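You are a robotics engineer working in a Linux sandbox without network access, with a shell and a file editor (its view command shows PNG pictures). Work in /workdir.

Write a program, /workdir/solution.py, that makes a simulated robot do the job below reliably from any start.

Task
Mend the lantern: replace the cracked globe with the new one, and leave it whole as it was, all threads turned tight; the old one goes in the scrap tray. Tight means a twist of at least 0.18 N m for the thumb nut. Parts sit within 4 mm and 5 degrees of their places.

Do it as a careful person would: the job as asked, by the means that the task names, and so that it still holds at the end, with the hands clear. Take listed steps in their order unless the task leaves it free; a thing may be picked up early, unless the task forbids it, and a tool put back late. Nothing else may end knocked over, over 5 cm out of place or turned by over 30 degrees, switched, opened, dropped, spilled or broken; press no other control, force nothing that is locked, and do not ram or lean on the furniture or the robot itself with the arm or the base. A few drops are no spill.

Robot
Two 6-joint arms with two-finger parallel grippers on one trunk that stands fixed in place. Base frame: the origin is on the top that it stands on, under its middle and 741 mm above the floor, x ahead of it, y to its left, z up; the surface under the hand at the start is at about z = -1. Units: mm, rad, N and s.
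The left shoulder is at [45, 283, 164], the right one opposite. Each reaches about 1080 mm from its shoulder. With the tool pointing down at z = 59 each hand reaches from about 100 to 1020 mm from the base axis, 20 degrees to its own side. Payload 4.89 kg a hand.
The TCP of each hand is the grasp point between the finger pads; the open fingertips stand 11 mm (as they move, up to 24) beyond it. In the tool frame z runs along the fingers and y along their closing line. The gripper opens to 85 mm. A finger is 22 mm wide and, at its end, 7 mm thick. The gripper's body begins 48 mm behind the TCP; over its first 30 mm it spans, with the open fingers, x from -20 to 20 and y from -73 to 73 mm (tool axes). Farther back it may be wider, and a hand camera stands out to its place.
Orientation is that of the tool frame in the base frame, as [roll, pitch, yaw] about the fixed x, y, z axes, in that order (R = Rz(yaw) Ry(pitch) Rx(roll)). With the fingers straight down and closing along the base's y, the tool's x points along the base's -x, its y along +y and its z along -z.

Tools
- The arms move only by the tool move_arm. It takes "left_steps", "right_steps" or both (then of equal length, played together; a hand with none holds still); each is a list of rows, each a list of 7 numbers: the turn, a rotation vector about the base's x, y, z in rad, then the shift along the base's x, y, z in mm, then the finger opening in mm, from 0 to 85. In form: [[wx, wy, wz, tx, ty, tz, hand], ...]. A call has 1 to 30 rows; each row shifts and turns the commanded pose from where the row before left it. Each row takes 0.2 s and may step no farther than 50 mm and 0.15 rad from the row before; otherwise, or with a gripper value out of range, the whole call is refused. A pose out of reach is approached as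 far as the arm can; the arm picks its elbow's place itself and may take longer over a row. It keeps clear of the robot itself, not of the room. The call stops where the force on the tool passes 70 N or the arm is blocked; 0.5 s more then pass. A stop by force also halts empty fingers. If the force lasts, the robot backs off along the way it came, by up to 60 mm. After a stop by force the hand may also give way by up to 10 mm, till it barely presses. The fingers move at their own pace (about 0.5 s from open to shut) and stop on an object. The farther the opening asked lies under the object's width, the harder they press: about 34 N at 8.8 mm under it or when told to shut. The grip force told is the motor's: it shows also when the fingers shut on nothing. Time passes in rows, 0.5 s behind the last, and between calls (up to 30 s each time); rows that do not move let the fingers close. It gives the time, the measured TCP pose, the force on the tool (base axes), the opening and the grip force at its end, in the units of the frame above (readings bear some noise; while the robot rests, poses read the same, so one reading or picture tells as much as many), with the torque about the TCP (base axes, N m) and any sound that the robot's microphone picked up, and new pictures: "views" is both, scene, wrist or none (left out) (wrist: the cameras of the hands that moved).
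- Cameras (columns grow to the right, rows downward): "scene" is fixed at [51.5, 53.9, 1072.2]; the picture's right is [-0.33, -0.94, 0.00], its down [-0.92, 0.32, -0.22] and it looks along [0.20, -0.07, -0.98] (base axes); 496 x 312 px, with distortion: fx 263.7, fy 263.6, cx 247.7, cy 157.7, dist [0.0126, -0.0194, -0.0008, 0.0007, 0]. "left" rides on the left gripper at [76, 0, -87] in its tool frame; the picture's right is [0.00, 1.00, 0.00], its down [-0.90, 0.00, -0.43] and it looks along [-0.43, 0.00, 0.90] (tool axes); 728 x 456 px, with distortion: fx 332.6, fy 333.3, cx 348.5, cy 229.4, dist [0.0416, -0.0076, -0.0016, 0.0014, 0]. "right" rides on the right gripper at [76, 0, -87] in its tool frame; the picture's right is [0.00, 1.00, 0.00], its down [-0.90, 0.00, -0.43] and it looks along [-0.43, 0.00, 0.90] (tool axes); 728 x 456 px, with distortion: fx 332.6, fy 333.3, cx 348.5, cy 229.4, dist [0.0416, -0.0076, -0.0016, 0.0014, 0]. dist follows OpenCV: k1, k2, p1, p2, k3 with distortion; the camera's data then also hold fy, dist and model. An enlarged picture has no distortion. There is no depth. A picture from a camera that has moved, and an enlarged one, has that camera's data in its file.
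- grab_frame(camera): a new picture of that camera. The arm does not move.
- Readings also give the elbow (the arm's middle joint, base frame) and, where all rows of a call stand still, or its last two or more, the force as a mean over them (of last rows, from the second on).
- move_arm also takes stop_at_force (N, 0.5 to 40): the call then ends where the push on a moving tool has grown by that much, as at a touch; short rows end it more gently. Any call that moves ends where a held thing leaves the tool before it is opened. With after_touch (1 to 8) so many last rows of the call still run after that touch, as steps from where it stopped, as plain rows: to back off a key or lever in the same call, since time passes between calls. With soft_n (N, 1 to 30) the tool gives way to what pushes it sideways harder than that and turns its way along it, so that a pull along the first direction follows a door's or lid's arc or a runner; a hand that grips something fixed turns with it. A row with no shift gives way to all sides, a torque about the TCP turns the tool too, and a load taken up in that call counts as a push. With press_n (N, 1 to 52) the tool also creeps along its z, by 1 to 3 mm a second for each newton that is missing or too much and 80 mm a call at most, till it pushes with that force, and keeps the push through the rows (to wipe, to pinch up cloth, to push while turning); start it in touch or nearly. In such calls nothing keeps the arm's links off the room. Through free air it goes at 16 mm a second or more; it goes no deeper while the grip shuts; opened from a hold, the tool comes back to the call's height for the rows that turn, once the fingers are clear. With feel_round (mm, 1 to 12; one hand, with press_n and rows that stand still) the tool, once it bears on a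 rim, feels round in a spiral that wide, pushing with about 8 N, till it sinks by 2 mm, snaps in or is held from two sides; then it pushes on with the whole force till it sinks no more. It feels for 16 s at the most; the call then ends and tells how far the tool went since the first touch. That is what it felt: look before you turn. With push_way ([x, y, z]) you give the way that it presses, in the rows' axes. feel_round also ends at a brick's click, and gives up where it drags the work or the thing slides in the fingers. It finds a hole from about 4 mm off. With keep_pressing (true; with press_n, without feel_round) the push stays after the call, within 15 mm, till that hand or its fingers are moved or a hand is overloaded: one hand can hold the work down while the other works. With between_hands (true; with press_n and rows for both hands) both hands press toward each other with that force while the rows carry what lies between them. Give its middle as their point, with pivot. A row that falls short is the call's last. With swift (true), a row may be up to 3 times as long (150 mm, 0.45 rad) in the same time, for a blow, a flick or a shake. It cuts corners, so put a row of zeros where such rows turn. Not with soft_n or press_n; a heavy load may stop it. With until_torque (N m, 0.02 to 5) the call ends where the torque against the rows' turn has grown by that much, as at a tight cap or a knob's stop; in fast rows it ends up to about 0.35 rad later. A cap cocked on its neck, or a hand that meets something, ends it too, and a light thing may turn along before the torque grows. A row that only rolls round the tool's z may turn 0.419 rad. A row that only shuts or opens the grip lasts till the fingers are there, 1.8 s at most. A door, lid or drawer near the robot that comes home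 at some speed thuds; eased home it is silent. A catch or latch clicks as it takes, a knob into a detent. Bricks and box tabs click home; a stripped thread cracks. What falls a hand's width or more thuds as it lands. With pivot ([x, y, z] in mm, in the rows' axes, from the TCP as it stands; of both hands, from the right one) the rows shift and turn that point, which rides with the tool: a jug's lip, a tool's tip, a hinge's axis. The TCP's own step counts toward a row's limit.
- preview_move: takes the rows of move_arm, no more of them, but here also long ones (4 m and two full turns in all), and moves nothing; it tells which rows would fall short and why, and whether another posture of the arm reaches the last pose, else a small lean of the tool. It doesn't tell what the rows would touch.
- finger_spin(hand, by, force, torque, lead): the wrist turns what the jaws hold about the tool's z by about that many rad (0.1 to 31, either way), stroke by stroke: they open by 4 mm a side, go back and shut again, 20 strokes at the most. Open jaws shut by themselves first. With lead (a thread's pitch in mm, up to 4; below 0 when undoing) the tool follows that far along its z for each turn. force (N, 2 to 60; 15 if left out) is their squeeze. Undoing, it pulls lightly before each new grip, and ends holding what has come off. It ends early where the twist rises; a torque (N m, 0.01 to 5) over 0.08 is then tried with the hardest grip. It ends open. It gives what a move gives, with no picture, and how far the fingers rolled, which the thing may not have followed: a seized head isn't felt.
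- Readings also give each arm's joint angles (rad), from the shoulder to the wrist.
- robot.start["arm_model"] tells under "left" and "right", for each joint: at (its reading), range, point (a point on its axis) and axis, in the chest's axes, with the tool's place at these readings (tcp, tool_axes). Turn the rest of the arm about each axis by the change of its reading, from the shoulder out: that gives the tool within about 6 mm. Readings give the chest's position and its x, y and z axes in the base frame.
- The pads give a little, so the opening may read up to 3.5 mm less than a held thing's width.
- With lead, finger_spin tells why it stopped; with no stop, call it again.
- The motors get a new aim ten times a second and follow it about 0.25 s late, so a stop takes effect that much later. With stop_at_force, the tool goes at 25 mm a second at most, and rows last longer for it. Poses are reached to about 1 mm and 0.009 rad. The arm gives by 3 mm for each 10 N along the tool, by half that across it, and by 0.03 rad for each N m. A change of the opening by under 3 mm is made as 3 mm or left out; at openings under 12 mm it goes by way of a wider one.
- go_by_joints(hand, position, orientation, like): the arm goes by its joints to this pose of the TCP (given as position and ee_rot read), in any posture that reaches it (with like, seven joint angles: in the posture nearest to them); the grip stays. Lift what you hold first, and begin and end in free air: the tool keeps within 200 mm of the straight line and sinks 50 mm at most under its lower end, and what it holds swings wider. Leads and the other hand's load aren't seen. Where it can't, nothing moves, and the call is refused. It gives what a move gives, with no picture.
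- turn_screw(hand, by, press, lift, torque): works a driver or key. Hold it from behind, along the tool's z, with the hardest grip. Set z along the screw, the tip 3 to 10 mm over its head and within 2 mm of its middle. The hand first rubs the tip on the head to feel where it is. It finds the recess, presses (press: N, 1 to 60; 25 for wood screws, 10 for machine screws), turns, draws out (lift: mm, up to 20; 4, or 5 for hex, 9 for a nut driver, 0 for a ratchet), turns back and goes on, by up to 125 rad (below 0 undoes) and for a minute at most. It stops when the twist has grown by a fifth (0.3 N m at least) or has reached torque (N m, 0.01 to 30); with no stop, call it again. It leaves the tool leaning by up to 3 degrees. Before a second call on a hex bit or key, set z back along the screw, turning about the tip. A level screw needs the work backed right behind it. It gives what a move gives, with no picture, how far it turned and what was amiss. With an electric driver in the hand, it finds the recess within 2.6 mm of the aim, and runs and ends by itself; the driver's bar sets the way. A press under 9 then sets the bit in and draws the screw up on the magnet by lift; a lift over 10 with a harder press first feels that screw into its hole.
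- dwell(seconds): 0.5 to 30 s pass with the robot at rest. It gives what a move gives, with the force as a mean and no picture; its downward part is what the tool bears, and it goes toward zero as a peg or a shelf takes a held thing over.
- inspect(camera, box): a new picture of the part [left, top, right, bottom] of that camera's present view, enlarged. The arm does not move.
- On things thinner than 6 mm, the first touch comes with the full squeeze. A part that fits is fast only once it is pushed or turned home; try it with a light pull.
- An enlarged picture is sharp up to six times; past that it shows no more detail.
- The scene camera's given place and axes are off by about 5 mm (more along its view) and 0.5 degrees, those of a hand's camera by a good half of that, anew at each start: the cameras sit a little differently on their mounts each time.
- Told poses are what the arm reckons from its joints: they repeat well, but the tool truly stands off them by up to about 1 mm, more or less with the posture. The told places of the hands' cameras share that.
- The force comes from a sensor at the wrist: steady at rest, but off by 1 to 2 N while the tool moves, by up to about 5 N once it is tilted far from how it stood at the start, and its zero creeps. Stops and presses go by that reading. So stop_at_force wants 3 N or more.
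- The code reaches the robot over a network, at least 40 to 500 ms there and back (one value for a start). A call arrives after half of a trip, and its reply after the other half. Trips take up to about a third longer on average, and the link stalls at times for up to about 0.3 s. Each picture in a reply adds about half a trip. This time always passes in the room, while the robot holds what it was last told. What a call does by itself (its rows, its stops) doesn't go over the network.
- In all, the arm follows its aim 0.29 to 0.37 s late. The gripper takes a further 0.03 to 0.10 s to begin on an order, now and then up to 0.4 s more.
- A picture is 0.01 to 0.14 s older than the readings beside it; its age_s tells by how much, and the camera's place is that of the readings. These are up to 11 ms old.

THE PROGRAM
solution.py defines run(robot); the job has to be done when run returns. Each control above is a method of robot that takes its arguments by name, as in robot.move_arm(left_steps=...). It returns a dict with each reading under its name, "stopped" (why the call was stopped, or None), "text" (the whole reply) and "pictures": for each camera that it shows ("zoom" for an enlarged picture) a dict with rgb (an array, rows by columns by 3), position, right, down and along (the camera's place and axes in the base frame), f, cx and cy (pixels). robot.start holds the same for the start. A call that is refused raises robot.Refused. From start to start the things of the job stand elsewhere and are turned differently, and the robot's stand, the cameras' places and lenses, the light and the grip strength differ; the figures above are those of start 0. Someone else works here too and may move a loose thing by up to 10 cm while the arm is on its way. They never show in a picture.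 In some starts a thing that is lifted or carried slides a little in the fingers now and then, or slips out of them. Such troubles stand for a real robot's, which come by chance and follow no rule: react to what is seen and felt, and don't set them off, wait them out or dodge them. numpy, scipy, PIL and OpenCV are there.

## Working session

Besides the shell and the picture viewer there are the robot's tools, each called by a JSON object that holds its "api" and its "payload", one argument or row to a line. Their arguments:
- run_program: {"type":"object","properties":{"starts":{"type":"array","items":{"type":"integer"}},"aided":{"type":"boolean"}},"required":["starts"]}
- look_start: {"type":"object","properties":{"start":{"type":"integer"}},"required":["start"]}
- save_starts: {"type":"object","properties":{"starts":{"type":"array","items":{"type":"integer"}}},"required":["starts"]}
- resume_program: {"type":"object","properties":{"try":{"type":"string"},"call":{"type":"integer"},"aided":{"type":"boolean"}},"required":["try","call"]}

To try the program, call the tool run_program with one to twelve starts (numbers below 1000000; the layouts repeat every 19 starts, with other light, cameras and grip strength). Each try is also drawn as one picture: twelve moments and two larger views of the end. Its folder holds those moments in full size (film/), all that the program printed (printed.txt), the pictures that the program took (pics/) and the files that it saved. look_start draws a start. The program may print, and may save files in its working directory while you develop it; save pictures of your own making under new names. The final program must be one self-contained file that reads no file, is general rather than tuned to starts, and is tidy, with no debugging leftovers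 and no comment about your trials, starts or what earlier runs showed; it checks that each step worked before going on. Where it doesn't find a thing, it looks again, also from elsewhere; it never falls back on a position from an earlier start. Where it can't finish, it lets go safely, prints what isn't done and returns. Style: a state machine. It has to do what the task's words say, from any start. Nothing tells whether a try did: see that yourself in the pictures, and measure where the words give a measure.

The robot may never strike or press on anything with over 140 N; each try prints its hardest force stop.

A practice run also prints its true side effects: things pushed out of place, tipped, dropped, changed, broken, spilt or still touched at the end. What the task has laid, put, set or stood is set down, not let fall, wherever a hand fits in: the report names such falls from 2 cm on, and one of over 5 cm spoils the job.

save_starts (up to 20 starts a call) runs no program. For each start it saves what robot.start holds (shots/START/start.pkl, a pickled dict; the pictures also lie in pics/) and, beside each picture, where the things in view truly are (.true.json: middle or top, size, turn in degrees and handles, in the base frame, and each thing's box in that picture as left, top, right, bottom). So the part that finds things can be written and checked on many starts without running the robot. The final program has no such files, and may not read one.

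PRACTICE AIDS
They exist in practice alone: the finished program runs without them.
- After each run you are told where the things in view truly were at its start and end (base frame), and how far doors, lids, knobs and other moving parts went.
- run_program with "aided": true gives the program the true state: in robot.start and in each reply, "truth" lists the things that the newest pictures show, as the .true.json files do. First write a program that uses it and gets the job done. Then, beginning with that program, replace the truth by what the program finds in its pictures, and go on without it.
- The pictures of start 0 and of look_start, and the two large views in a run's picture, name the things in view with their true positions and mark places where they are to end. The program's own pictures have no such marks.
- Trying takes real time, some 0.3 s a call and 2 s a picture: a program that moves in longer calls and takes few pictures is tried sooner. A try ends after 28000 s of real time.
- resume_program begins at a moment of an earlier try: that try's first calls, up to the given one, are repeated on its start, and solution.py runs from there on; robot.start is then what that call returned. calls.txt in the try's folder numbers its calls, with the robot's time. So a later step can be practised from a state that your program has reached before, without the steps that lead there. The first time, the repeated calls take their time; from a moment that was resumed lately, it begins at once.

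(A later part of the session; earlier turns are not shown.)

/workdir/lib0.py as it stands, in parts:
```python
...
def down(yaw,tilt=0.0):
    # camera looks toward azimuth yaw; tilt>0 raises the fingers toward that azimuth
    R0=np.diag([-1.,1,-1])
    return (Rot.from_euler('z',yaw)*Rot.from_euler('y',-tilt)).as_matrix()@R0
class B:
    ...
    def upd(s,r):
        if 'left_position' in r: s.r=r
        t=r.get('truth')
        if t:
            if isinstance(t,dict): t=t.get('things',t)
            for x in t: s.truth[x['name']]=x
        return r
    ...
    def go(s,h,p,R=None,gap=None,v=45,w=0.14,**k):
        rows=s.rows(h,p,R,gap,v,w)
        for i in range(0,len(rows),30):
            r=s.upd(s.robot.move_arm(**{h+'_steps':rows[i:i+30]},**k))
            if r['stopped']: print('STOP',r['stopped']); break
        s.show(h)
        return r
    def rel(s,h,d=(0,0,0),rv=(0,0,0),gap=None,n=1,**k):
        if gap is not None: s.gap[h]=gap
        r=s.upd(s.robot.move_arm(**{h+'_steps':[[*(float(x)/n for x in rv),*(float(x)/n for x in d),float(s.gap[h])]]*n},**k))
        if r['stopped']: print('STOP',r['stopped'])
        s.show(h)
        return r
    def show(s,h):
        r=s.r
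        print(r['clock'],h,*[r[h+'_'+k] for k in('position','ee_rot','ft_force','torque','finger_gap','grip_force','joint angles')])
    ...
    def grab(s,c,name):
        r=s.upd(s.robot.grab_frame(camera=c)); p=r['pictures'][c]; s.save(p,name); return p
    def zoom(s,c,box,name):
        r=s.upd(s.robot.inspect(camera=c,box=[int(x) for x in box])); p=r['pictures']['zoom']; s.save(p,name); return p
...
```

{"api": "run_program", "payload": {
  "starts": [11],
  "aided": true
}}

```text
start 11: the program ran to its end; ended at 9 s after 12 calls; force stops 0; side effects: none; picture: runs/003_start11/film.png
truly, at the start (base frame, mm): hire lantern middle [269.0, 121.0, 93.0], turned -101.0 degrees; new globe middle [333.0, -30.0, 29.0], turned -52.0 degrees; lantern hood middle [269.0, 121.0, 164.0], turned -101.0 degrees; thumb nut middle [269.0, 121.0, 189.0], turned -101.0 degrees; cracked globe middle [269.0, 121.0, 109.0], turned -101.0 degrees; lantern leaflet middle [598.0, 89.0, 125.0], turned -68.0 degrees
truly, at the end (base frame, mm): hire lantern middle [269.0, 121.0, 93.0], turned -101.0 degrees; new globe middle [333.0, -30.0, 29.0], turned -52.0 degrees; lantern hood middle [269.0, 121.0, 164.0], turned -101.0 degrees; thumb nut middle [269.0, 121.0, 189.0], turned -101.0 degrees; cracked globe middle [269.0, 121.0, 109.0], turned -101.0 degrees; scrap tray middle [293.0, 292.0, 7.0], turned -89.0 degrees; lantern leaflet middle [598.0, 89.0, 125.0], turned -68.0 degrees
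8.7 right [268.9, -8.7, 179.2] [3.136, 0.893, -1.579] [-2.7, 0.0, 1.0] [-0.19, -0.19, -0.23] 85.3 0.1 [0.363, -0.19, 0.0, 2.597, 2.824, 0.754, -1.021]
clock: 8.7
left_position: [563.9, 556.5, 367.2]
left_ee_rot: [-3.141, 0.0, 3.14]
left_ft_force: [-0.1, 0.1, -0.1]
left_torque: [-0.02, -0.02, 0.0]
left_finger_gap: 85.3
left_grip_force: 0.0
left_joint angles: [-0.525, 0.031, 0.0, 1.487, 1.518, 1.571, -0.527]
left_elbow: [74.9, 420.9, 589.0]
right_position: [268.9, -8.7, 179.2]
right_ee_rot: [3.136, 0.893, -1.579]
right_ft_force: [-2.7, 0.0, 1.0]
right_torque: [-0.19, -0.19, -0.23]
right_finger_gap: 85.3
right_grip_force: 0.1
right_joint angles: [0.363, -0.19, 0.0, 2.597, 2.824, 0.754, -1.021]
right_elbow: [-17.1, -442.0, 580.9]
right joints allow a turn about the tool's z of: [4.014, -1.92]
chest position: [0.1, 0.0, 164.1]
chest axes: [[1.0, 0.0, 0.0], [0.0, 1.0, 0.0], [0.0, 0.0, 1.0]]
{'stopped': None, 'text': "right hand would fall short: row 1 (row 1: the arm would meet the robot's body; short by 55.0 mm and 0.0 rad; no clear posture reaches the last pose from here; it does with the tool turned by [-0.192, -0.122, -0.14] rad about the base axes)", 'right hand would fall short': "row 1 (row 1: the arm would meet the robot's body; short by 55.0 mm and 0.0 rad; no clear posture reaches the last pose from here; it does with the tool turned by [-0.192, -0.122, -0.14] rad about the base axes)", 'truth': [{'name': 'hire lantern', 'centre': [269.0, 121.0, 93.0], 'size': [112.0, 112.0, 203.0], 'yaw': -101.0, 'tilt': 0, 'foot_top_z': [-8.0, 195.0]}, {'name': 'new globe', 'centre': [333.0, -30.0, 29.0], 'size': [57.0, 57.0, 75.0], 'yaw': -52.0, 'tilt': 0, 'foot_top_z': [-8.0, 67.0]}, {'name': 'lantern hood', 'centre': [269.0, 121.0, 164.0], 'size': [100.0, 100.0, 34.0], 'yaw': -101.0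, 'tilt': 0, 'foot_top_z': [147.0, 181.0]}, {'name': 'thumb nut', 'centre': [269.0, 121.0, 189.0], 'size': [28.0, 28.0, 16.0], 'yaw': -101.0, 'tilt': 0, 'foot_top_z': [181.0, 197.0]}, {'name': 'cracked globe', 'centre': [269.0, 121.0, 109.0], 'size': [57.0, 57.0, 75.0], 'yaw': -101.0, 'tilt': 0, 'foot_top_z': [72.0, 147.0]}, {'name': 'scrap tray', 'centre': [293.0, 292.0, 7.0], 'size': [150.0, 120.0, 30.0], 'yaw': -89.0, 'tilt': 0, 'foot_top_z': [-8.0, 22.0]}, {'name': 'lantern leaflet', 'centre': [598.0, 89.0, 125.0], 'size': [420.0, 193.0, 265.0], 'yaw': -68.0, 'tilt': 0, 'foot_top_z': [-8.0, 257.0]}], 'pictures': {}}
dict_keys(['stopped', 'text', 'taken', 'truth', 'pictures']) taken
```

```bash
cd /workdir/runs/003_start11; ls . pics film; cat calls.txt; cut -c1-250 printed.txt | head -12
```

```text
.:
calls.txt
film
film.png
pics
printed.txt
side.pkl
solution.py
top.pkl
z0.pkl
z1.pkl
z2.pkl
z3.pkl

film:
00_0s.png
01_0s.png
02_5s.png
03_5s.png
04_5s.png
05_5s.png
06_9s.png
07_9s.png
08_9s.png
09_9s.png
10_9s.png
11_9s.png

pics:
000_left.json
000_left.png
000_right.json
000_right.png
000_scene.json
000_scene.png
001_zoom.json
001_zoom.png
002_zoom.json
002_zoom.png
005_right.json
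005_right.png
007_zoom.json
007_zoom.png
010_right.json
010_right.png
011_zoom.json
011_zoom.png
013_scene.json
013_scene.png
1 0.1 s inspect
2 0.2 s inspect
3 3.4 s move_arm
4 4.9 s move_arm
5 5.2 s grab_frame
6 5.3 s inspect
7 7.0 s move_arm
8 8.7 s move_arm
9 8.8 s grab_frame
10 9.0 s inspect
11 9.1 s preview_move
12 9.2 s grab_frame
/workdir/runs/003_start11 ['.link', 'solution.py', 'printed.txt', 'pics']
[{'name': 'hire lantern', 'centre': [269.0, 121.0, 93.0], 'size': [112.0, 112.0, 203.0], 'yaw': -101.0, 'tilt': 0, 'foot_top_z': [-8.0, 195.0]}, {'name': 'new globe', 'centre': [333.0, -30.0, 29.0], 'size': [57.0, 57.0, 75.0], 'yaw': -52.0, 'tilt': 0
{'position': array([ 265. , -547.9,  702.9]), 'right': array([ 0.9939, -0.1104,  0.    ]), 'down': array([-0.0709, -0.638 , -0.7667]), 'along': array([ 0.0846,  0.762 , -0.642 ]), 'f': 1179.4, 'cx': 340.6, 'cy': 103.8, 'age_s': 0.018, 'rgb': (312, 49
3.4 right [298.3, -29.5, 380.0] [-3.137, 0.004, -1.567] [0.1, 0.3, 1.2] [-0.04, 0.02, 0.0] 85.3 0.0 [0.726, -0.129, 0.0, 1.609, 1.487, 1.571, -0.848]
4.9 right [268.9, 121.3, 289.1] [3.138, -0.007, -1.578] [-0.8, -0.4, 0.4] [0.06, -0.11, 0.01] 85.3 0.0 [0.97, 0.185, 0.0, 1.513, 1.689, 1.573, -0.593]
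7.0 right [269.4, -19.4, 250.8] [3.141, 0.306, -1.568] [-0.4, 0.7, 0.8] [-0.15, -0.02, 0.02] 85.3 0.1 [0.651, -0.258, 0.0, 2.119, 2.047, 1.328, -0.901]
8.7 right [268.9, -8.7, 179.2] [3.136, 0.893, -1.579] [-2.7, 0.0, 1.0] [-0.19, -0.19, -0.23] 85.3 0.1 [0.363, -0.19, 0.0, 2.597, 2.824, 0.754, -1.021]
clock: 8.7
left_position: [563.9, 556.5, 367.2]
left_ee_rot: [-3.141, 0.0, 3.14]
left_ft_force: [-0.1, 0.1, -0.1]
left_torque: [-0.02, -0.02, 0.0]
```

View /workdir/runs/003_start11/film.png

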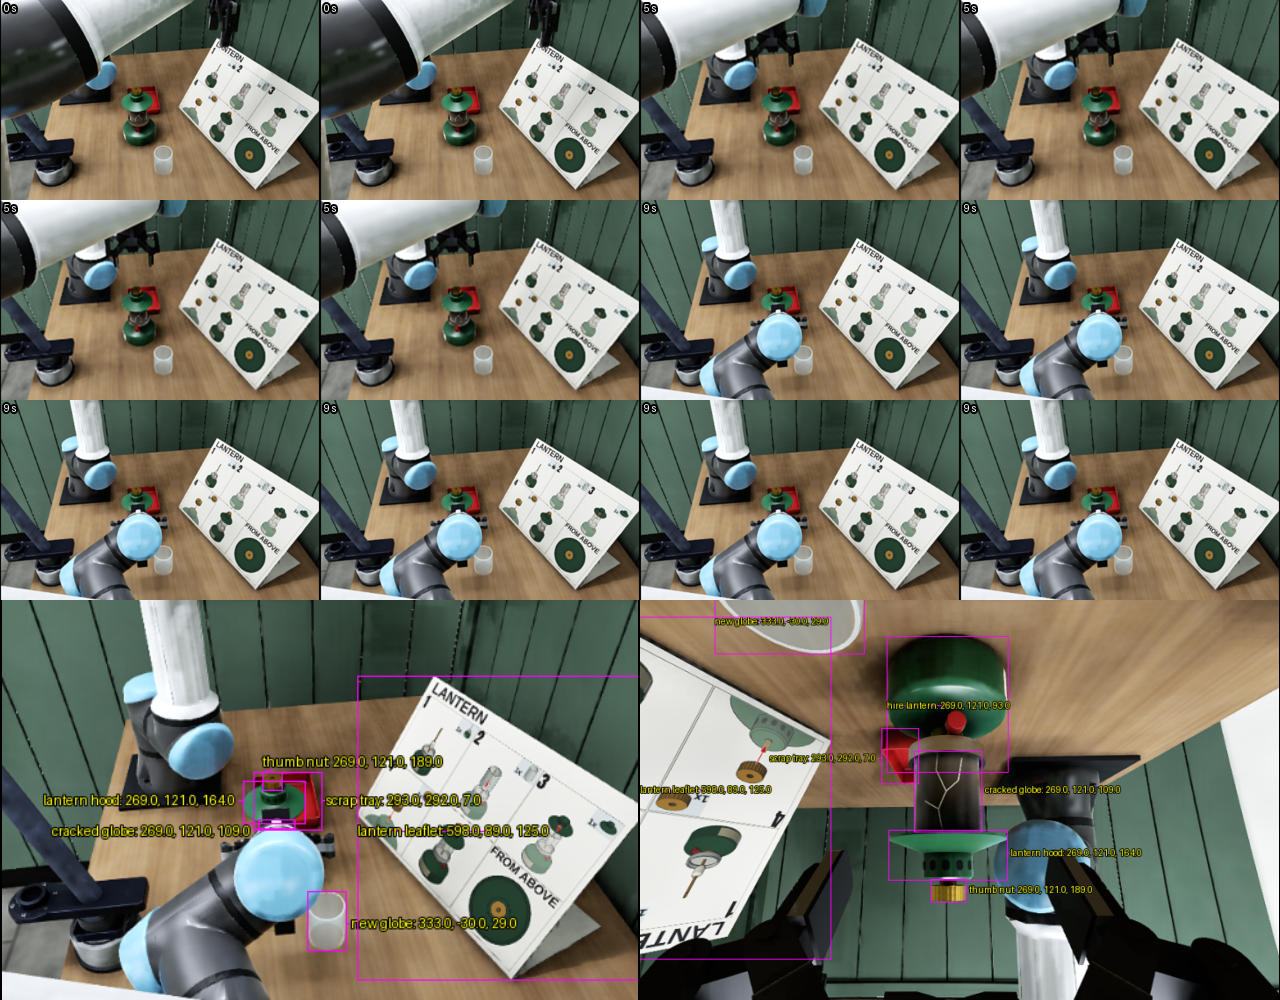

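```bash
cd /workdir/runs/003_start11; python3 -c "
import cv2,numpy as np
a=[cv2.imread('pics/'+n+'.png') for n in ['001_zoom','002_zoom','005_right','007_zoom','010_right','011_zoom']]
a[0]=cv2.resize(a[0],(728,456),interpolation=cv2.INTER_CUBIC);a[1]=cv2.resize(a[1],(728,456),interpolation=cv2.INTER_CUBIC)
for i in range(2,6): print(a[i].shape); a[i]=a[i][::-1,::-1]
cv2.imwrite('/workdir/view/a.png',np.vstack([np.hstack(a[i:i+2]) for i in (0,2,4)]))
"; cat pics/007_zoom.json pics/005_right.json
```

```text
(456, 728, 3)
(453, 728, 3)
(456, 728, 3)
(453, 728, 3)
{"position": [268.8, 45.9, 375.5], "right": [-1.0, 0.0074, 0.0046], "down": [0.0087, 0.9043, 0.4266], "along": [-0.001, 0.4266, -0.9044], "f": 759.5, "cx": 367.6, "cy": 279.0, "age_s": 0.047}{"position": [268.8, 46.0, 375.5], "right": [-1.0, 0.0075, 0.0046], "down": [0.0087, 0.9046, 0.4262], "along": [-0.001, 0.4262, -0.9046], "f": 332.6, "cx": 348.5, "cy": 229.4, "fy": 333.3, "dist": [0.0416, -0.0076, -0.0016, 0.0014, 0], "model": "radial", "age_s": 0.017}Traceback (most recent call last):
  File "<string>", line 6, in <module>
    cv2.imwrite('/workdir/view/a.png',np.vstack([np.hstack(a[i:i+2]) for i in (0,2,4)]))
                                                 ~~~~~~~~~^^^^^^^^^^
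    return _nx.concatenate(arrs, 1, dtype=dtype, casting=casting)
           ~~~~~~~~~~~~~~~^^^^^^^^^^^^^^^^^^^^^^^^^^^^^^^^^^^^^^^
ValueError: all the input array dimensions except for the concatenation axis must match exactly, but along dimension 0, the array at index 0 has size 456 and the array at index 1 has size 453
```

View /workdir/view/a.png

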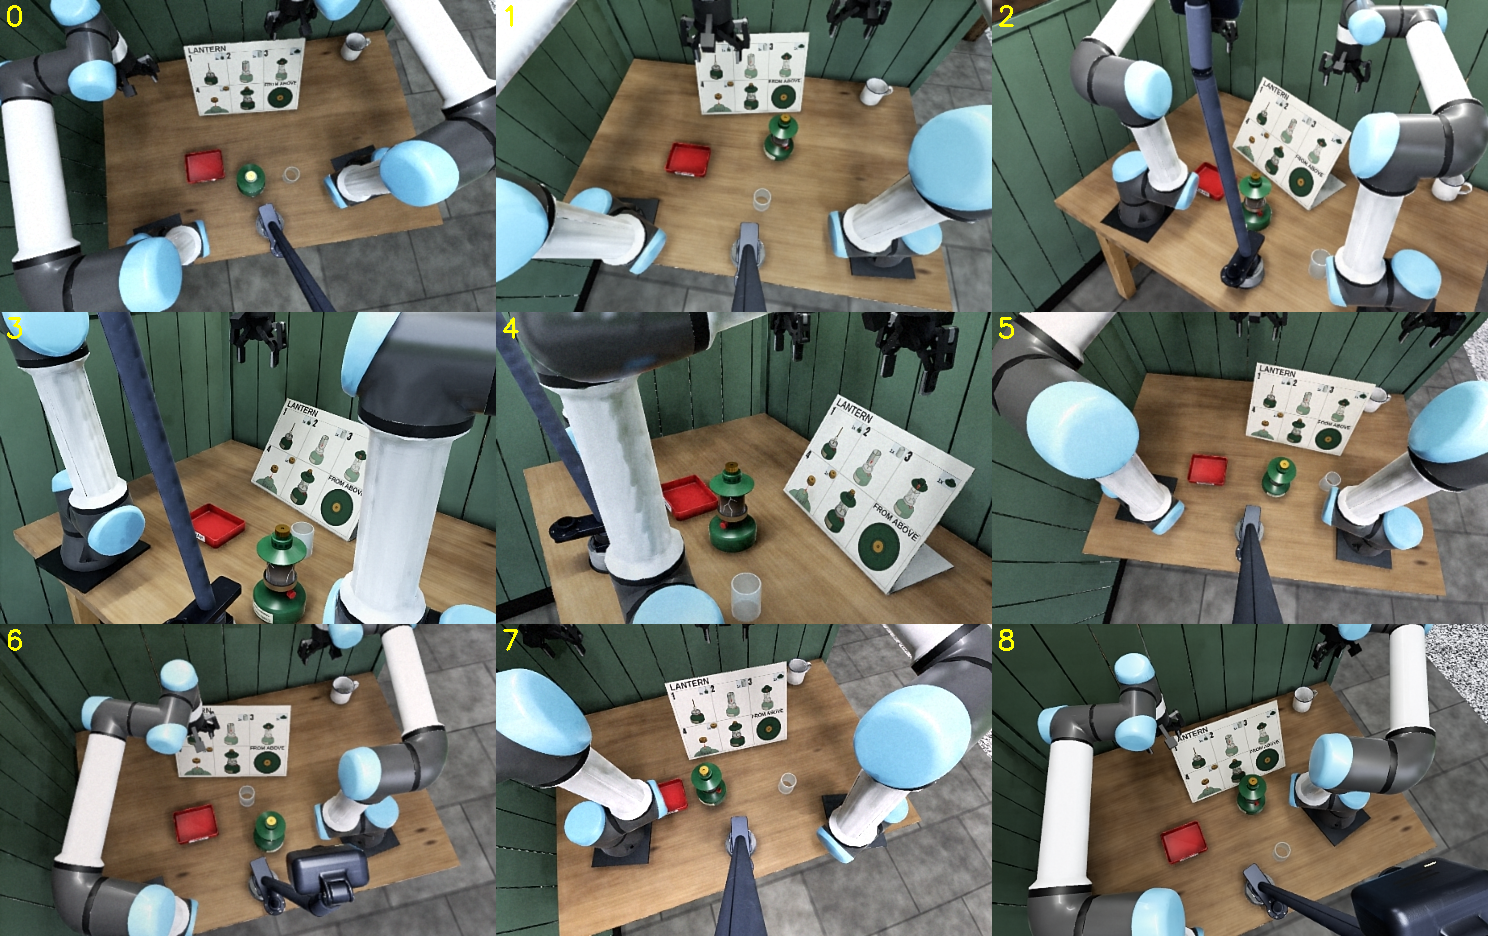

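```bash
cd /workdir; cat > tile.py <<'EOF'
import cv2,numpy as np,sys
def tile(ims,out,cols=2,size=(728,456)):
    o=[]
    for im in ims:
        s=min(size[0]/im.shape[1],size[1]/im.shape[0])
        if abs(s-1)>0.02: im=cv2.resize(im,None,fx=s,fy=s,interpolation=cv2.INTER_AREA if s<1 else cv2.INTER_CUBIC)
        c=np.zeros((size[1],size[0],3),np.uint8); im=im[:size[1],:size[0]]; c[:im.shape[0],:im.shape[1]]=im; o.append(c)
    while len(o)%cols:o.append(o[0]*0)
    cv2.imwrite(out,np.vstack([np.hstack(o[i:i+cols]) for i in range(0,len(o),cols)]))
if __name__=='__main__':
    cols=int(sys.argv[1]); w=int(sys.argv[2]); ims=[]
    for f in sys.argv[3:]:
        flip=f.startswith('~'); f=f.lstrip('~')
        im=cv2.imread(f)
        if flip: im=im[::-1,::-1].copy()
        cv2.putText(im,f.split('/')[-1],(5,20),0,0.6,(0,255,255),2); ims.append(im)
    tile(ims,'/workdir/view/a.png',cols,(w,int(w*456/728)))
EOF
cd runs/003_start11/pics; python3 /workdir/tile.py 2 728 001_zoom.png 002_zoom.png '~005_right.png' '~007_zoom.png' '~010_right.png' '~011_zoom.png'
```

```text
(no output)
```

View /workdir/view/a.png

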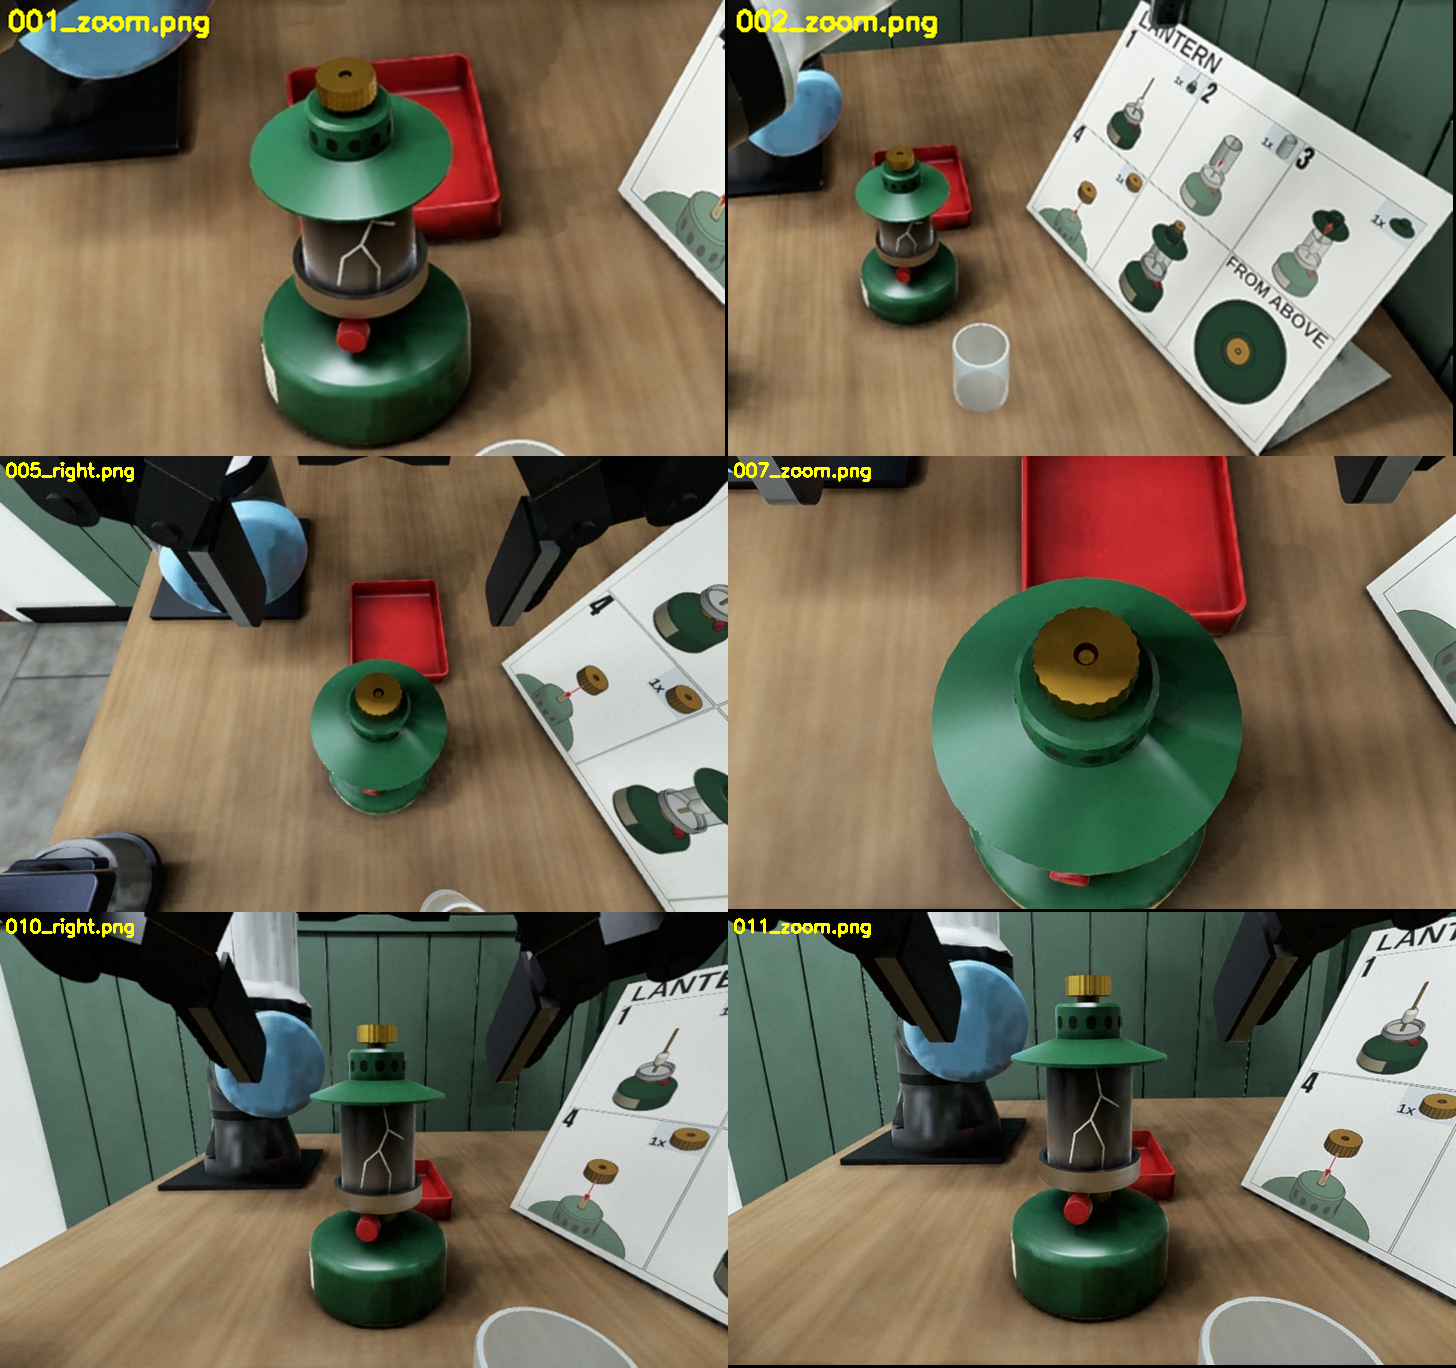

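```bash
cd /workdir; cat lib0.py - > solution.py <<'EOF'
def tr(b):
    b.upd(b.robot.grab_frame(camera='scene'))
    print('   T',[(n,b.truth[n]['centre'],b.truth[n]['yaw'],b.truth[n]['tilt']) for n in('hire lantern','lantern hood','thumb nut')])
def run(robot):
    b=B(robot); h='right'
    L=np.array(b.truth['hire lantern']['centre']); z0=b.truth['hire lantern']['foot_top_z'][0]
    R=down(np.pi/2)
    b.go(h,[L[0]+30,L[1]-150,380],R)
    b.go(h,[L[0],L[1],z0+260],R,gap=50)
    b.go(h,[L[0],L[1],z0+215],R,v=10)
    b.go(h,[L[0],L[1],z0+215],R,v=10)
    b.rel(h,gap=0)
    b.rel(h,n=2,views='wrist')
    tr(b)
    for i in range(6):
        b.rel(h,rv=(0,0,0.06))
    tr(b)
    r=b.upd(robot.finger_spin(hand=h,by=-6,lead=-1,force=30)); print(r['text']); tr(b)
    print(r.keys())
EOF
```

```text
(no output)
```

{"api": "run_program", "payload": {
  "starts": [11],
  "aided": true
}}

```text
start 11: the program ran to its end; ended at 52 s after 16 calls; force stops 0; side effects: none; picture: runs/004_start11/film.png
truly, at the start (base frame, mm): hire lantern middle [269.0, 121.0, 93.0], turned -101.0 degrees; new globe middle [333.0, -30.0, 29.0], turned -52.0 degrees; lantern hood middle [269.0, 121.0, 164.0], turned -101.0 degrees; thumb nut middle [269.0, 121.0, 189.0], turned -101.0 degrees; cracked globe middle [269.0, 121.0, 109.0], turned -101.0 degrees; lantern leaflet middle [598.0, 89.0, 125.0], turned -68.0 degrees
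truly, at the end (base frame, mm): hire lantern middle [269.0, 121.0, 93.0], turned -101.0 degrees; new globe middle [333.0, -30.0, 29.0], turned -52.0 degrees; lantern hood middle [269.0, 121.0, 164.0], turned -101.0 degrees; thumb nut middle [269.0, 121.0, 190.0], turned -102.0 degrees; cracked globe middle [269.0, 121.0, 109.0], turned -101.0 degrees; scrap tray middle [293.0, 292.0, 7.0], turned -89.0 degrees; lantern leaflet middle [598.0, 89.0, 125.0], turned -68.0 degrees
mb nut', [269.0, 121.0, 189.0], -101.0, 0)]
11.8 right [269.3, 120.9, 206.7] [-3.138, 0.0, -1.52] [-0.3, 0.3, 0.8] [-0.11, 0.0, -0.29] 27.6 39.7 [0.969, 0.223, 0.0, 1.686, 1.911, 1.573, -0.653]
12.8 right [269.3, 120.9, 206.7] [3.142, 0.0, -1.463] [0.0, -0.1, 0.9] [-0.03, 0.02, -0.34] 27.6 38.9 [0.969, 0.223, 0.0, 1.684, 1.909, 1.571, -0.712]
13.7 right [269.3, 120.9, 206.7] [3.14, 0.002, -1.407] [-0.9, 0.4, 0.8] [-0.06, -0.09, -0.32] 27.6 39.5 [0.967, 0.223, 0.0, 1.684, 1.908, 1.569, -0.768]
14.7 right [269.3, 120.9, 206.7] [-3.141, 0.0, -1.34] [-0.5, 0.9, 1.2] [-0.11, -0.01, -0.28] 27.6 39.3 [0.969, 0.223, 0.0, 1.684, 1.908, 1.571, -0.833]
15.6 right [269.3, 120.9, 206.7] [3.142, 0.0, -1.279] [0.1, 0.5, 1.4] [-0.05, 0.04, -0.24] 27.6 39.0 [0.969, 0.223, 0.0, 1.684, 1.908, 1.571, -0.894]
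16.6 right [269.4, 120.9, 206.7] [3.142, 0.0, -1.22] [-0.3, 0.3, 1.0] [-0.03, -0.08, -0.18] 27.6 39.0 [0.969, 0.223, 0.0, 1.684, 1.908, 1.571, -0.953]
   T [('hire lantern', [269.0, 121.0, 93.0], -101.0, 0), ('lantern hood', [269.0, 121.0, 164.0], -101.0, 0), ('thumb nut', [269.0, 121.0, 189.0], -86.0, 0)]
clock: 51.4
left_position: [563.9, 556.5, 367.2]
left_ee_rot: [-3.14, 0.0, 3.14]
left_ft_force: [-0.2, 0.1, 0.0]
left_mean force: [-0.14, 0.02, 0.04]
left_torque: [-0.02, -0.04, 0.0]
left_finger_gap: 85.3
left_grip_force: 0.0
left_joint angles: [-0.525, 0.031, 0.0, 1.487, 1.518, 1.571, -0.527]
left_elbow: [74.9, 420.9, 589.0]
right_position: [269.4, 120.7, 207.7]
right_ee_rot: [-3.135, 0.007, -1.501]
right_ft_force: [-0.3, 0.1, 0.6]
right_mean force: [-0.45, 0.39, 0.47]
right_torque: [-0.03, -0.04, 0.01]
right_finger_gap: 41.2
right_grip_force: 0.0
right_joint angles: [0.969, 0.218, 0.0, 1.691, 1.92, 1.573, -0.672]
right_elbow: [106.1, -340.0, 579.1]
chest position: [0.1, 0.0, 164.1]
chest axes: [[1.0, 0.0, 0.0], [0.0, 1.0, 0.0], [0.0, 0.0, 1.0]]
fingers rolled: -6.004
strokes: 4
   T [('hire lantern', [269.0, 121.0, 93.0], -101.0, 0), ('lantern hood', [269.0, 121.0, 164.0], -101.0, 0), ('thumb nut', [269.0, 121.0, 190.0], -102.0, 0)]
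dict_keys(['stopped', 'text', 'clock', 'left_position', 'left_ee_rot', 'left_ft_force', 'left_mean force', 'left_torque', 'left_finger_gap', 'left_grip_force', 'left_joint angles', 'left_elbow', 'right_position', 'right_ee_rot', 'right_ft_force', 'right_mean force', 'right_torque', 'right_finger_gap', 'right_grip_force', 'right_joint angles', 'right_elbow', 'chest position', 'chest axes', 'fingers rolled', 'strokes', 'truth', 'pictures'])
```

```bash
cd /workdir; cat $(ls -d runs/* | tail -1)/printed.txt
```

```text
3.1 right [298.8, -29.1, 379.5] [3.138, 0.002, -1.571] [-0.5, 0.7, -0.2] [-0.12, -0.06, 0.0] 85.3 0.0 [0.724, -0.122, 0.0, 1.602, 1.478, 1.567, -0.848]
4.9 right [268.5, 120.3, 251.5] [-3.136, -0.002, -1.571] [-0.9, -0.5, 0.1] [0.06, -0.14, 0.01] 50.4 0.0 [0.972, 0.194, 0.0, 1.602, 1.796, 1.576, -0.6]
6.8 right [269.0, 121.1, 207.6] [3.137, 0.002, -1.571] [-0.4, 0.0, 1.4] [-0.01, -0.05, 0.02] 50.4 0.1 [0.967, 0.223, 0.0, 1.681, 1.902, 1.567, -0.604]
7.8 right [268.8, 120.9, 206.7] [-3.138, 0.0, -1.571] [-0.4, 0.6, 0.8] [-0.11, -0.07, 0.02] 50.4 0.0 [0.97, 0.223, 0.0, 1.686, 1.911, 1.574, -0.6]
9.6 right [269.3, 121.0, 206.9] [-3.136, 0.0, -1.571] [-0.3, 0.8, 1.4] [-0.1, -0.07, 0.01] 27.2 39.8 [0.97, 0.223, 0.0, 1.686, 1.911, 1.576, -0.6]
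10.7 right [269.3, 121.0, 206.9] [-3.136, 0.0, -1.571] [-0.4, 0.5, 1.0] [-0.05, -0.06, 0.01] 27.2 40.0 [0.97, 0.223, 0.0, 1.686, 1.911, 1.576, -0.6]
   T [('hire lantern', [269.0, 121.0, 93.0], -101.0, 0), ('lantern hood', [269.0, 121.0, 164.0], -101.0, 0), ('thumb nut', [269.0, 121.0, 189.0], -101.0, 0)]
11.8 right [269.3, 120.9, 206.7] [-3.138, 0.0, -1.52] [-0.3, 0.3, 0.8] [-0.11, 0.0, -0.29] 27.6 39.7 [0.969, 0.223, 0.0, 1.686, 1.911, 1.573, -0.653]
12.8 right [269.3, 120.9, 206.7] [3.142, 0.0, -1.463] [0.0, -0.1, 0.9] [-0.03, 0.02, -0.34] 27.6 38.9 [0.969, 0.223, 0.0, 1.684, 1.909, 1.571, -0.712]
13.7 right [269.3, 120.9, 206.7] [3.14, 0.002, -1.407] [-0.9, 0.4, 0.8] [-0.06, -0.09, -0.32] 27.6 39.5 [0.967, 0.223, 0.0, 1.684, 1.908, 1.569, -0.768]
14.7 right [269.3, 120.9, 206.7] [-3.141, 0.0, -1.34] [-0.5, 0.9, 1.2] [-0.11, -0.01, -0.28] 27.6 39.3 [0.969, 0.223, 0.0, 1.684, 1.908, 1.571, -0.833]
15.6 right [269.3, 120.9, 206.7] [3.142, 0.0, -1.279] [0.1, 0.5, 1.4] [-0.05, 0.04, -0.24] 27.6 39.0 [0.969, 0.223, 0.0, 1.684, 1.908, 1.571, -0.894]
16.6 right [269.4, 120.9, 206.7] [3.142, 0.0, -1.22] [-0.3, 0.3, 1.0] [-0.03, -0.08, -0.18] 27.6 39.0 [0.969, 0.223, 0.0, 1.684, 1.908, 1.571, -0.953]
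   T [('hire lantern', [269.0, 121.0, 93.0], -101.0, 0), ('lantern hood', [269.0, 121.0, 164.0], -101.0, 0), ('thumb nut', [269.0, 121.0, 189.0], -86.0, 0)]
clock: 51.4
left_position: [563.9, 556.5, 367.2]
left_ee_rot: [-3.14, 0.0, 3.14]
left_ft_force: [-0.2, 0.1, 0.0]
left_mean force: [-0.14, 0.02, 0.04]
left_torque: [-0.02, -0.04, 0.0]
left_finger_gap: 85.3
left_grip_force: 0.0
left_joint angles: [-0.525, 0.031, 0.0, 1.487, 1.518, 1.571, -0.527]
left_elbow: [74.9, 420.9, 589.0]
right_position: [269.4, 120.7, 207.7]
right_ee_rot: [-3.135, 0.007, -1.501]
right_ft_force: [-0.3, 0.1, 0.6]
right_mean force: [-0.45, 0.39, 0.47]
right_torque: [-0.03, -0.04, 0.01]
right_finger_gap: 41.2
right_grip_force: 0.0
right_joint angles: [0.969, 0.218, 0.0, 1.691, 1.92, 1.573, -0.672]
right_elbow: [106.1, -340.0, 579.1]
chest position: [0.1, 0.0, 164.1]
chest axes: [[1.0, 0.0, 0.0], [0.0, 1.0, 0.0], [0.0, 0.0, 1.0]]
fingers rolled: -6.004
strokes: 4
   T [('hire lantern', [269.0, 121.0, 93.0], -101.0, 0), ('lantern hood', [269.0, 121.0, 164.0], -101.0, 0), ('thumb nut', [269.0, 121.0, 190.0], -102.0, 0)]
dict_keys(['stopped', 'text', 'clock', 'left_position', 'left_ee_rot', 'left_ft_force', 'left_mean force', 'left_torque', 'left_finger_gap', 'left_grip_force', 'left_joint angles', 'left_elbow', 'right_position', 'right_ee_rot', 'right_ft_force', 'right_mean force', 'right_torque', 'right_finger_gap', 'right_grip_force', 'right_joint angles', 'right_elbow', 'chest position', 'chest axes', 'fingers rolled', 'strokes', 'truth', 'pictures'])
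```

```bash
cd /workdir; cat >> lib0.py <<'EOF'
def tr(b,names=('hire lantern','lantern hood','thumb nut')):
    b.upd(b.robot.grab_frame(camera='scene'))
    print('   T',[(n,b.truth[n]['centre'],b.truth[n]['yaw'],b.truth[n]['tilt']) for n in names if n in b.truth])
def extra(r):
    print('   X',{k:v for k,v in r.items() if not k.startswith(('left_','right_','chest')) and k not in('text','truth','pictures','clock')})
EOF
cat lib0.py - > solution.py <<'EOF'
def run(robot):
    b=B(robot); h='right'
    for i in range(8):
        r=b.upd(robot.finger_spin(hand=h,by=-6.28,lead=-1,force=30)); b.show(h); extra(r); tr(b)
        if r['stopped'] or r['right_finger_gap']<32: break
    print(r['text'][-400:])
    b.gap[h]=0
    b.rel(h,(0,0,2),stop_at_force=8)
    b.rel(h,(0,0,20),n=4,stop_at_force=8)
    tr(b)
    p=b.grab(h,'a')
    b.zoom(h,[250,200,450,400],'b')
EOF
```

```text
(no output)
```

{"api": "resume_program", "payload": {
  "try": "004_start11",
  "call": 15,
  "aided": true
}}

```text
start 11: the program ran to its end; ended at 265 s after 17 calls; force stops 0; side effects: wl nut is still touched; picture: runs/005_start11/film.png
truly, at the start (base frame, mm): hire lantern middle [269.0, 121.0, 93.0], turned -101.0 degrees; new globe middle [333.0, -30.0, 29.0], turned -52.0 degrees; lantern hood middle [269.0, 121.0, 164.0], turned -101.0 degrees; thumb nut middle [269.0, 121.0, 189.0], turned -101.0 degrees; cracked globe middle [269.0, 121.0, 109.0], turned -101.0 degrees; lantern leaflet middle [598.0, 89.0, 125.0], turned -68.0 degrees
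truly, at the end (base frame, mm): hire lantern middle [267.0, 120.0, 93.0], turned -10.0 degrees; new globe middle [333.0, -30.0, 29.0], turned -52.0 degrees; lantern hood middle [268.0, 120.0, 164.0], turned -11.0 degrees; thumb nut middle [267.0, 120.0, 222.0], turned -7.0 degrees; cracked globe middle [268.0, 120.0, 109.0], turned -11.0 degrees; scrap tray inside top [293.0, 292.0, -4.0], turned -89.0 degrees; scrap tray middle [293.0, 292.0, 7.0], turned -89.0 degrees; lantern leaflet middle [598.0, 89.0, 125.0], turned -68.0 degrees
0, 0), ('lantern hood', [269.0, 121.0, 164.0], -101.0, 0), ('thumb nut', [269.0, 121.0, 192.0], -101.0, 0)]
165.7 right [269.5, 121.0, 210.3] [3.128, 0.019, -1.524] [-0.6, 0.7, 1.3] [-0.11, -0.09, 0.01] 41.2 0.0 [0.958, 0.216, 0.0, 1.686, 1.909, 1.548, -0.658]
   X {'stopped': None, 'fingers rolled': -6.283, 'strokes': 4}
   T [('hire lantern', [269.0, 121.0, 93.0], -101.0, 0), ('lantern hood', [269.0, 121.0, 164.0], -101.0, 0), ('thumb nut', [269.0, 121.0, 193.0], -101.0, 0)]
204.9 right [269.9, 120.5, 211.4] [3.11, 0.021, -1.531] [-0.1, 0.6, 1.2] [-0.1, -0.01, 0.02] 41.2 0.0 [0.951, 0.216, 0.0, 1.681, 1.894, 1.532, -0.661]
   X {'stopped': None, 'fingers rolled': -6.283, 'strokes': 4}
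   T [('hire lantern', [269.0, 121.0, 93.0], -101.0, 0), ('lantern hood', [269.0, 120.0, 164.0], -101.0, 0), ('thumb nut', [269.0, 121.0, 194.0], -101.0, 0)]
245.5 right [270.4, 121.2, 212.6] [3.102, 0.025, -1.534] [-0.7, 0.8, 0.9] [-0.12, -0.1, 0.02] 41.2 0.0 [0.948, 0.216, 0.0, 1.677, 1.888, 1.524, -0.661]
   X {'stopped': None, 'fingers rolled': -6.283, 'strokes': 4}
   T [('hire lantern', [268.0, 121.0, 93.0], -101.0, 0), ('lantern hood', [268.0, 120.0, 164.0], -101.0, 0), ('thumb nut', [268.0, 121.0, 195.0], -100.0, 0)]
261.9 right [268.7, 120.1, 215.8] [-3.101, 0.037, 0.398] [-0.2, 0.2, 0.4] [-0.04, -0.04, 0.0] 27.6 39.4 [0.946, 0.213, 0.0, 1.672, 1.873, 1.517, -2.594]
   X {'stopped': 'it has come off its thread and is still held', 'fingers rolled': -1.937, 'strokes': 3}
   T [('hire lantern', [267.0, 120.0, 93.0], -10.0, 0), ('lantern hood', [268.0, 120.0, 164.0], -11.0, 0), ('thumb nut', [267.0, 120.0, 199.0], -7.0, 1)]
ht_ft_force: [-0.2, 0.2, 0.4]
right_torque: [-0.04, -0.04, 0.0]
right_finger_gap: 27.6
right_grip_force: 39.4
right_joint angles: [0.946, 0.213, 0.0, 1.672, 1.873, 1.517, -2.594]
right_elbow: [106.9, -343.0, 579.1]
chest position: [0.1, 0.0, 164.1]
chest axes: [[1.0, 0.0, 0.0], [0.0, 1.0, 0.0], [0.0, 0.0, 1.0]]
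fingers rolled: -1.937
strokes: 3
stopped: it has come off its thread and is still held
263.0 right [268.8, 120.0, 218.5] [-3.101, 0.037, 0.398] [-0.2, 0.4, 0.7] [-0.06, -0.03, 0.02] 27.6 39.8 [0.946, 0.211, 0.0, 1.667, 1.868, 1.517, -2.594]
264.5 right [268.2, 119.8, 238.1] [-3.101, 0.038, 0.398] [-0.4, 0.6, 0.5] [-0.11, -0.06, 0.0] 27.6 39.4 [0.946, 0.197, 0.0, 1.63, 1.817, 1.517, -2.594]
   T [('hire lantern', [267.0, 120.0, 93.0], -10.0, 0), ('lantern hood', [268.0, 120.0, 164.0], -11.0, 0), ('thumb nut', [267.0, 120.0, 222.0], -7.0, 1)]
```

```bash
cd /workdir; d=$(ls -d runs/* | tail -1); echo $d; ls $d/pics; cat $d/printed.txt
```

```text
runs/005_start11
022_scene.json
022_scene.png
025_scene.json
025_scene.png
028_scene.json
028_scene.png
031_scene.json
031_scene.png
034_scene.json
034_scene.png
037_scene.json
037_scene.png
040_scene.json
040_scene.png
041_right.json
041_right.png
042_zoom.json
042_zoom.png
89.6 right [269.6, 120.9, 208.3] [-3.138, 0.009, -1.506] [-0.2, -0.3, 0.6] [0.04, -0.03, 0.0] 41.2 0.1 [0.967, 0.218, 0.0, 1.689, 1.918, 1.569, -0.668]
   X {'stopped': None, 'fingers rolled': -6.283, 'strokes': 4}
   T [('hire lantern', [269.0, 121.0, 93.0], -101.0, 0), ('lantern hood', [269.0, 121.0, 164.0], -101.0, 0), ('thumb nut', [269.0, 121.0, 191.0], -101.0, 0)]
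127.4 right [269.4, 120.5, 209.0] [3.14, 0.014, -1.515] [-0.6, 0.4, 0.6] [-0.07, -0.09, 0.02] 41.2 0.0 [0.963, 0.216, 0.0, 1.689, 1.916, 1.56, -0.663]
   X {'stopped': None, 'fingers rolled': -6.283, 'strokes': 4}
   T [('hire lantern', [269.0, 121.0, 93.0], -101.0, 0), ('lantern hood', [269.0, 121.0, 164.0], -101.0, 0), ('thumb nut', [269.0, 121.0, 192.0], -101.0, 0)]
165.7 right [269.5, 121.0, 210.3] [3.128, 0.019, -1.524] [-0.6, 0.7, 1.3] [-0.11, -0.09, 0.01] 41.2 0.0 [0.958, 0.216, 0.0, 1.686, 1.909, 1.548, -0.658]
   X {'stopped': None, 'fingers rolled': -6.283, 'strokes': 4}
   T [('hire lantern', [269.0, 121.0, 93.0], -101.0, 0), ('lantern hood', [269.0, 121.0, 164.0], -101.0, 0), ('thumb nut', [269.0, 121.0, 193.0], -101.0, 0)]
204.9 right [269.9, 120.5, 211.4] [3.11, 0.021, -1.531] [-0.1, 0.6, 1.2] [-0.1, -0.01, 0.02] 41.2 0.0 [0.951, 0.216, 0.0, 1.681, 1.894, 1.532, -0.661]
   X {'stopped': None, 'fingers rolled': -6.283, 'strokes': 4}
   T [('hire lantern', [269.0, 121.0, 93.0], -101.0, 0), ('lantern hood', [269.0, 120.0, 164.0], -101.0, 0), ('thumb nut', [269.0, 121.0, 194.0], -101.0, 0)]
245.5 right [270.4, 121.2, 212.6] [3.102, 0.025, -1.534] [-0.7, 0.8, 0.9] [-0.12, -0.1, 0.02] 41.2 0.0 [0.948, 0.216, 0.0, 1.677, 1.888, 1.524, -0.661]
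   X {'stopped': None, 'fingers rolled': -6.283, 'strokes': 4}
   T [('hire lantern', [268.0, 121.0, 93.0], -101.0, 0), ('lantern hood', [268.0, 120.0, 164.0], -101.0, 0), ('thumb nut', [268.0, 121.0, 195.0], -100.0, 0)]
261.9 right [268.7, 120.1, 215.8] [-3.101, 0.037, 0.398] [-0.2, 0.2, 0.4] [-0.04, -0.04, 0.0] 27.6 39.4 [0.946, 0.213, 0.0, 1.672, 1.873, 1.517, -2.594]
   X {'stopped': 'it has come off its thread and is still held', 'fingers rolled': -1.937, 'strokes': 3}
   T [('hire lantern', [267.0, 120.0, 93.0], -10.0, 0), ('lantern hood', [268.0, 120.0, 164.0], -11.0, 0), ('thumb nut', [267.0, 120.0, 199.0], -7.0, 1)]
ht_ft_force: [-0.2, 0.2, 0.4]
right_torque: [-0.04, -0.04, 0.0]
right_finger_gap: 27.6
right_grip_force: 39.4
right_joint angles: [0.946, 0.213, 0.0, 1.672, 1.873, 1.517, -2.594]
right_elbow: [106.9, -343.0, 579.1]
chest position: [0.1, 0.0, 164.1]
chest axes: [[1.0, 0.0, 0.0], [0.0, 1.0, 0.0], [0.0, 0.0, 1.0]]
fingers rolled: -1.937
strokes: 3
stopped: it has come off its thread and is still held
263.0 right [268.8, 120.0, 218.5] [-3.101, 0.037, 0.398] [-0.2, 0.4, 0.7] [-0.06, -0.03, 0.02] 27.6 39.8 [0.946, 0.211, 0.0, 1.667, 1.868, 1.517, -2.594]
264.5 right [268.2, 119.8, 238.1] [-3.101, 0.038, 0.398] [-0.4, 0.6, 0.5] [-0.11, -0.06, 0.0] 27.6 39.4 [0.946, 0.197, 0.0, 1.63, 1.817, 1.517, -2.594]
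   T [('hire lantern', [267.0, 120.0, 93.0], -10.0, 0), ('lantern hood', [268.0, 120.0, 164.0], -11.0, 0), ('thumb nut', [267.0, 120.0, 222.0], -7.0, 1)]
```

```bash
cd /workdir; cat lib0.py - > solution.py <<'EOF'
def run(robot):
    b=B(robot); h='right'
    L=np.array(b.truth['hire lantern']['centre']); z0=b.truth['hire lantern']['foot_top_z'][0]
    y0=np.pi/2-3.1
    R=down(y0)
    b.go(h,[L[0]+30,L[1]-150,380],R)
    b.go(h,[L[0],L[1],z0+260],R,gap=42)
    b.go(h,[L[0],L[1],z0+216],R,v=10)
    b.go(h,[L[0],L[1],z0+216],R,v=10)
    for k in range(7):
        b.rel(h,gap=0)
        if k==0:
            b.rel(h,rv=(0,0,1.0),n=10)
            try:
                b.rel(h,d=(0,0,0.8),rv=(0,0,4.0),n=10)
            except robot.Refused as e:
                print(e)
                b.rel(h,rv=(0,0,4.0),n=10)
        else:
            b.rel(h,rv=(0,0,5.0),n=13)
        tr(b)
        b.rel(h,gap=42)
        b.rel(h,rv=(0,0,-5.0),n=13)
        b.go(h,[L[0],L[1],z0+216+0.8*(k+1)],R,v=10)
    b.rel(h,gap=0)
    for k in range(20):
        b.rel(h,rv=(0,0,0.25),n=2)
        if k%3==0: tr(b)
    tr(b)
EOF
```

```text
(no output)
```

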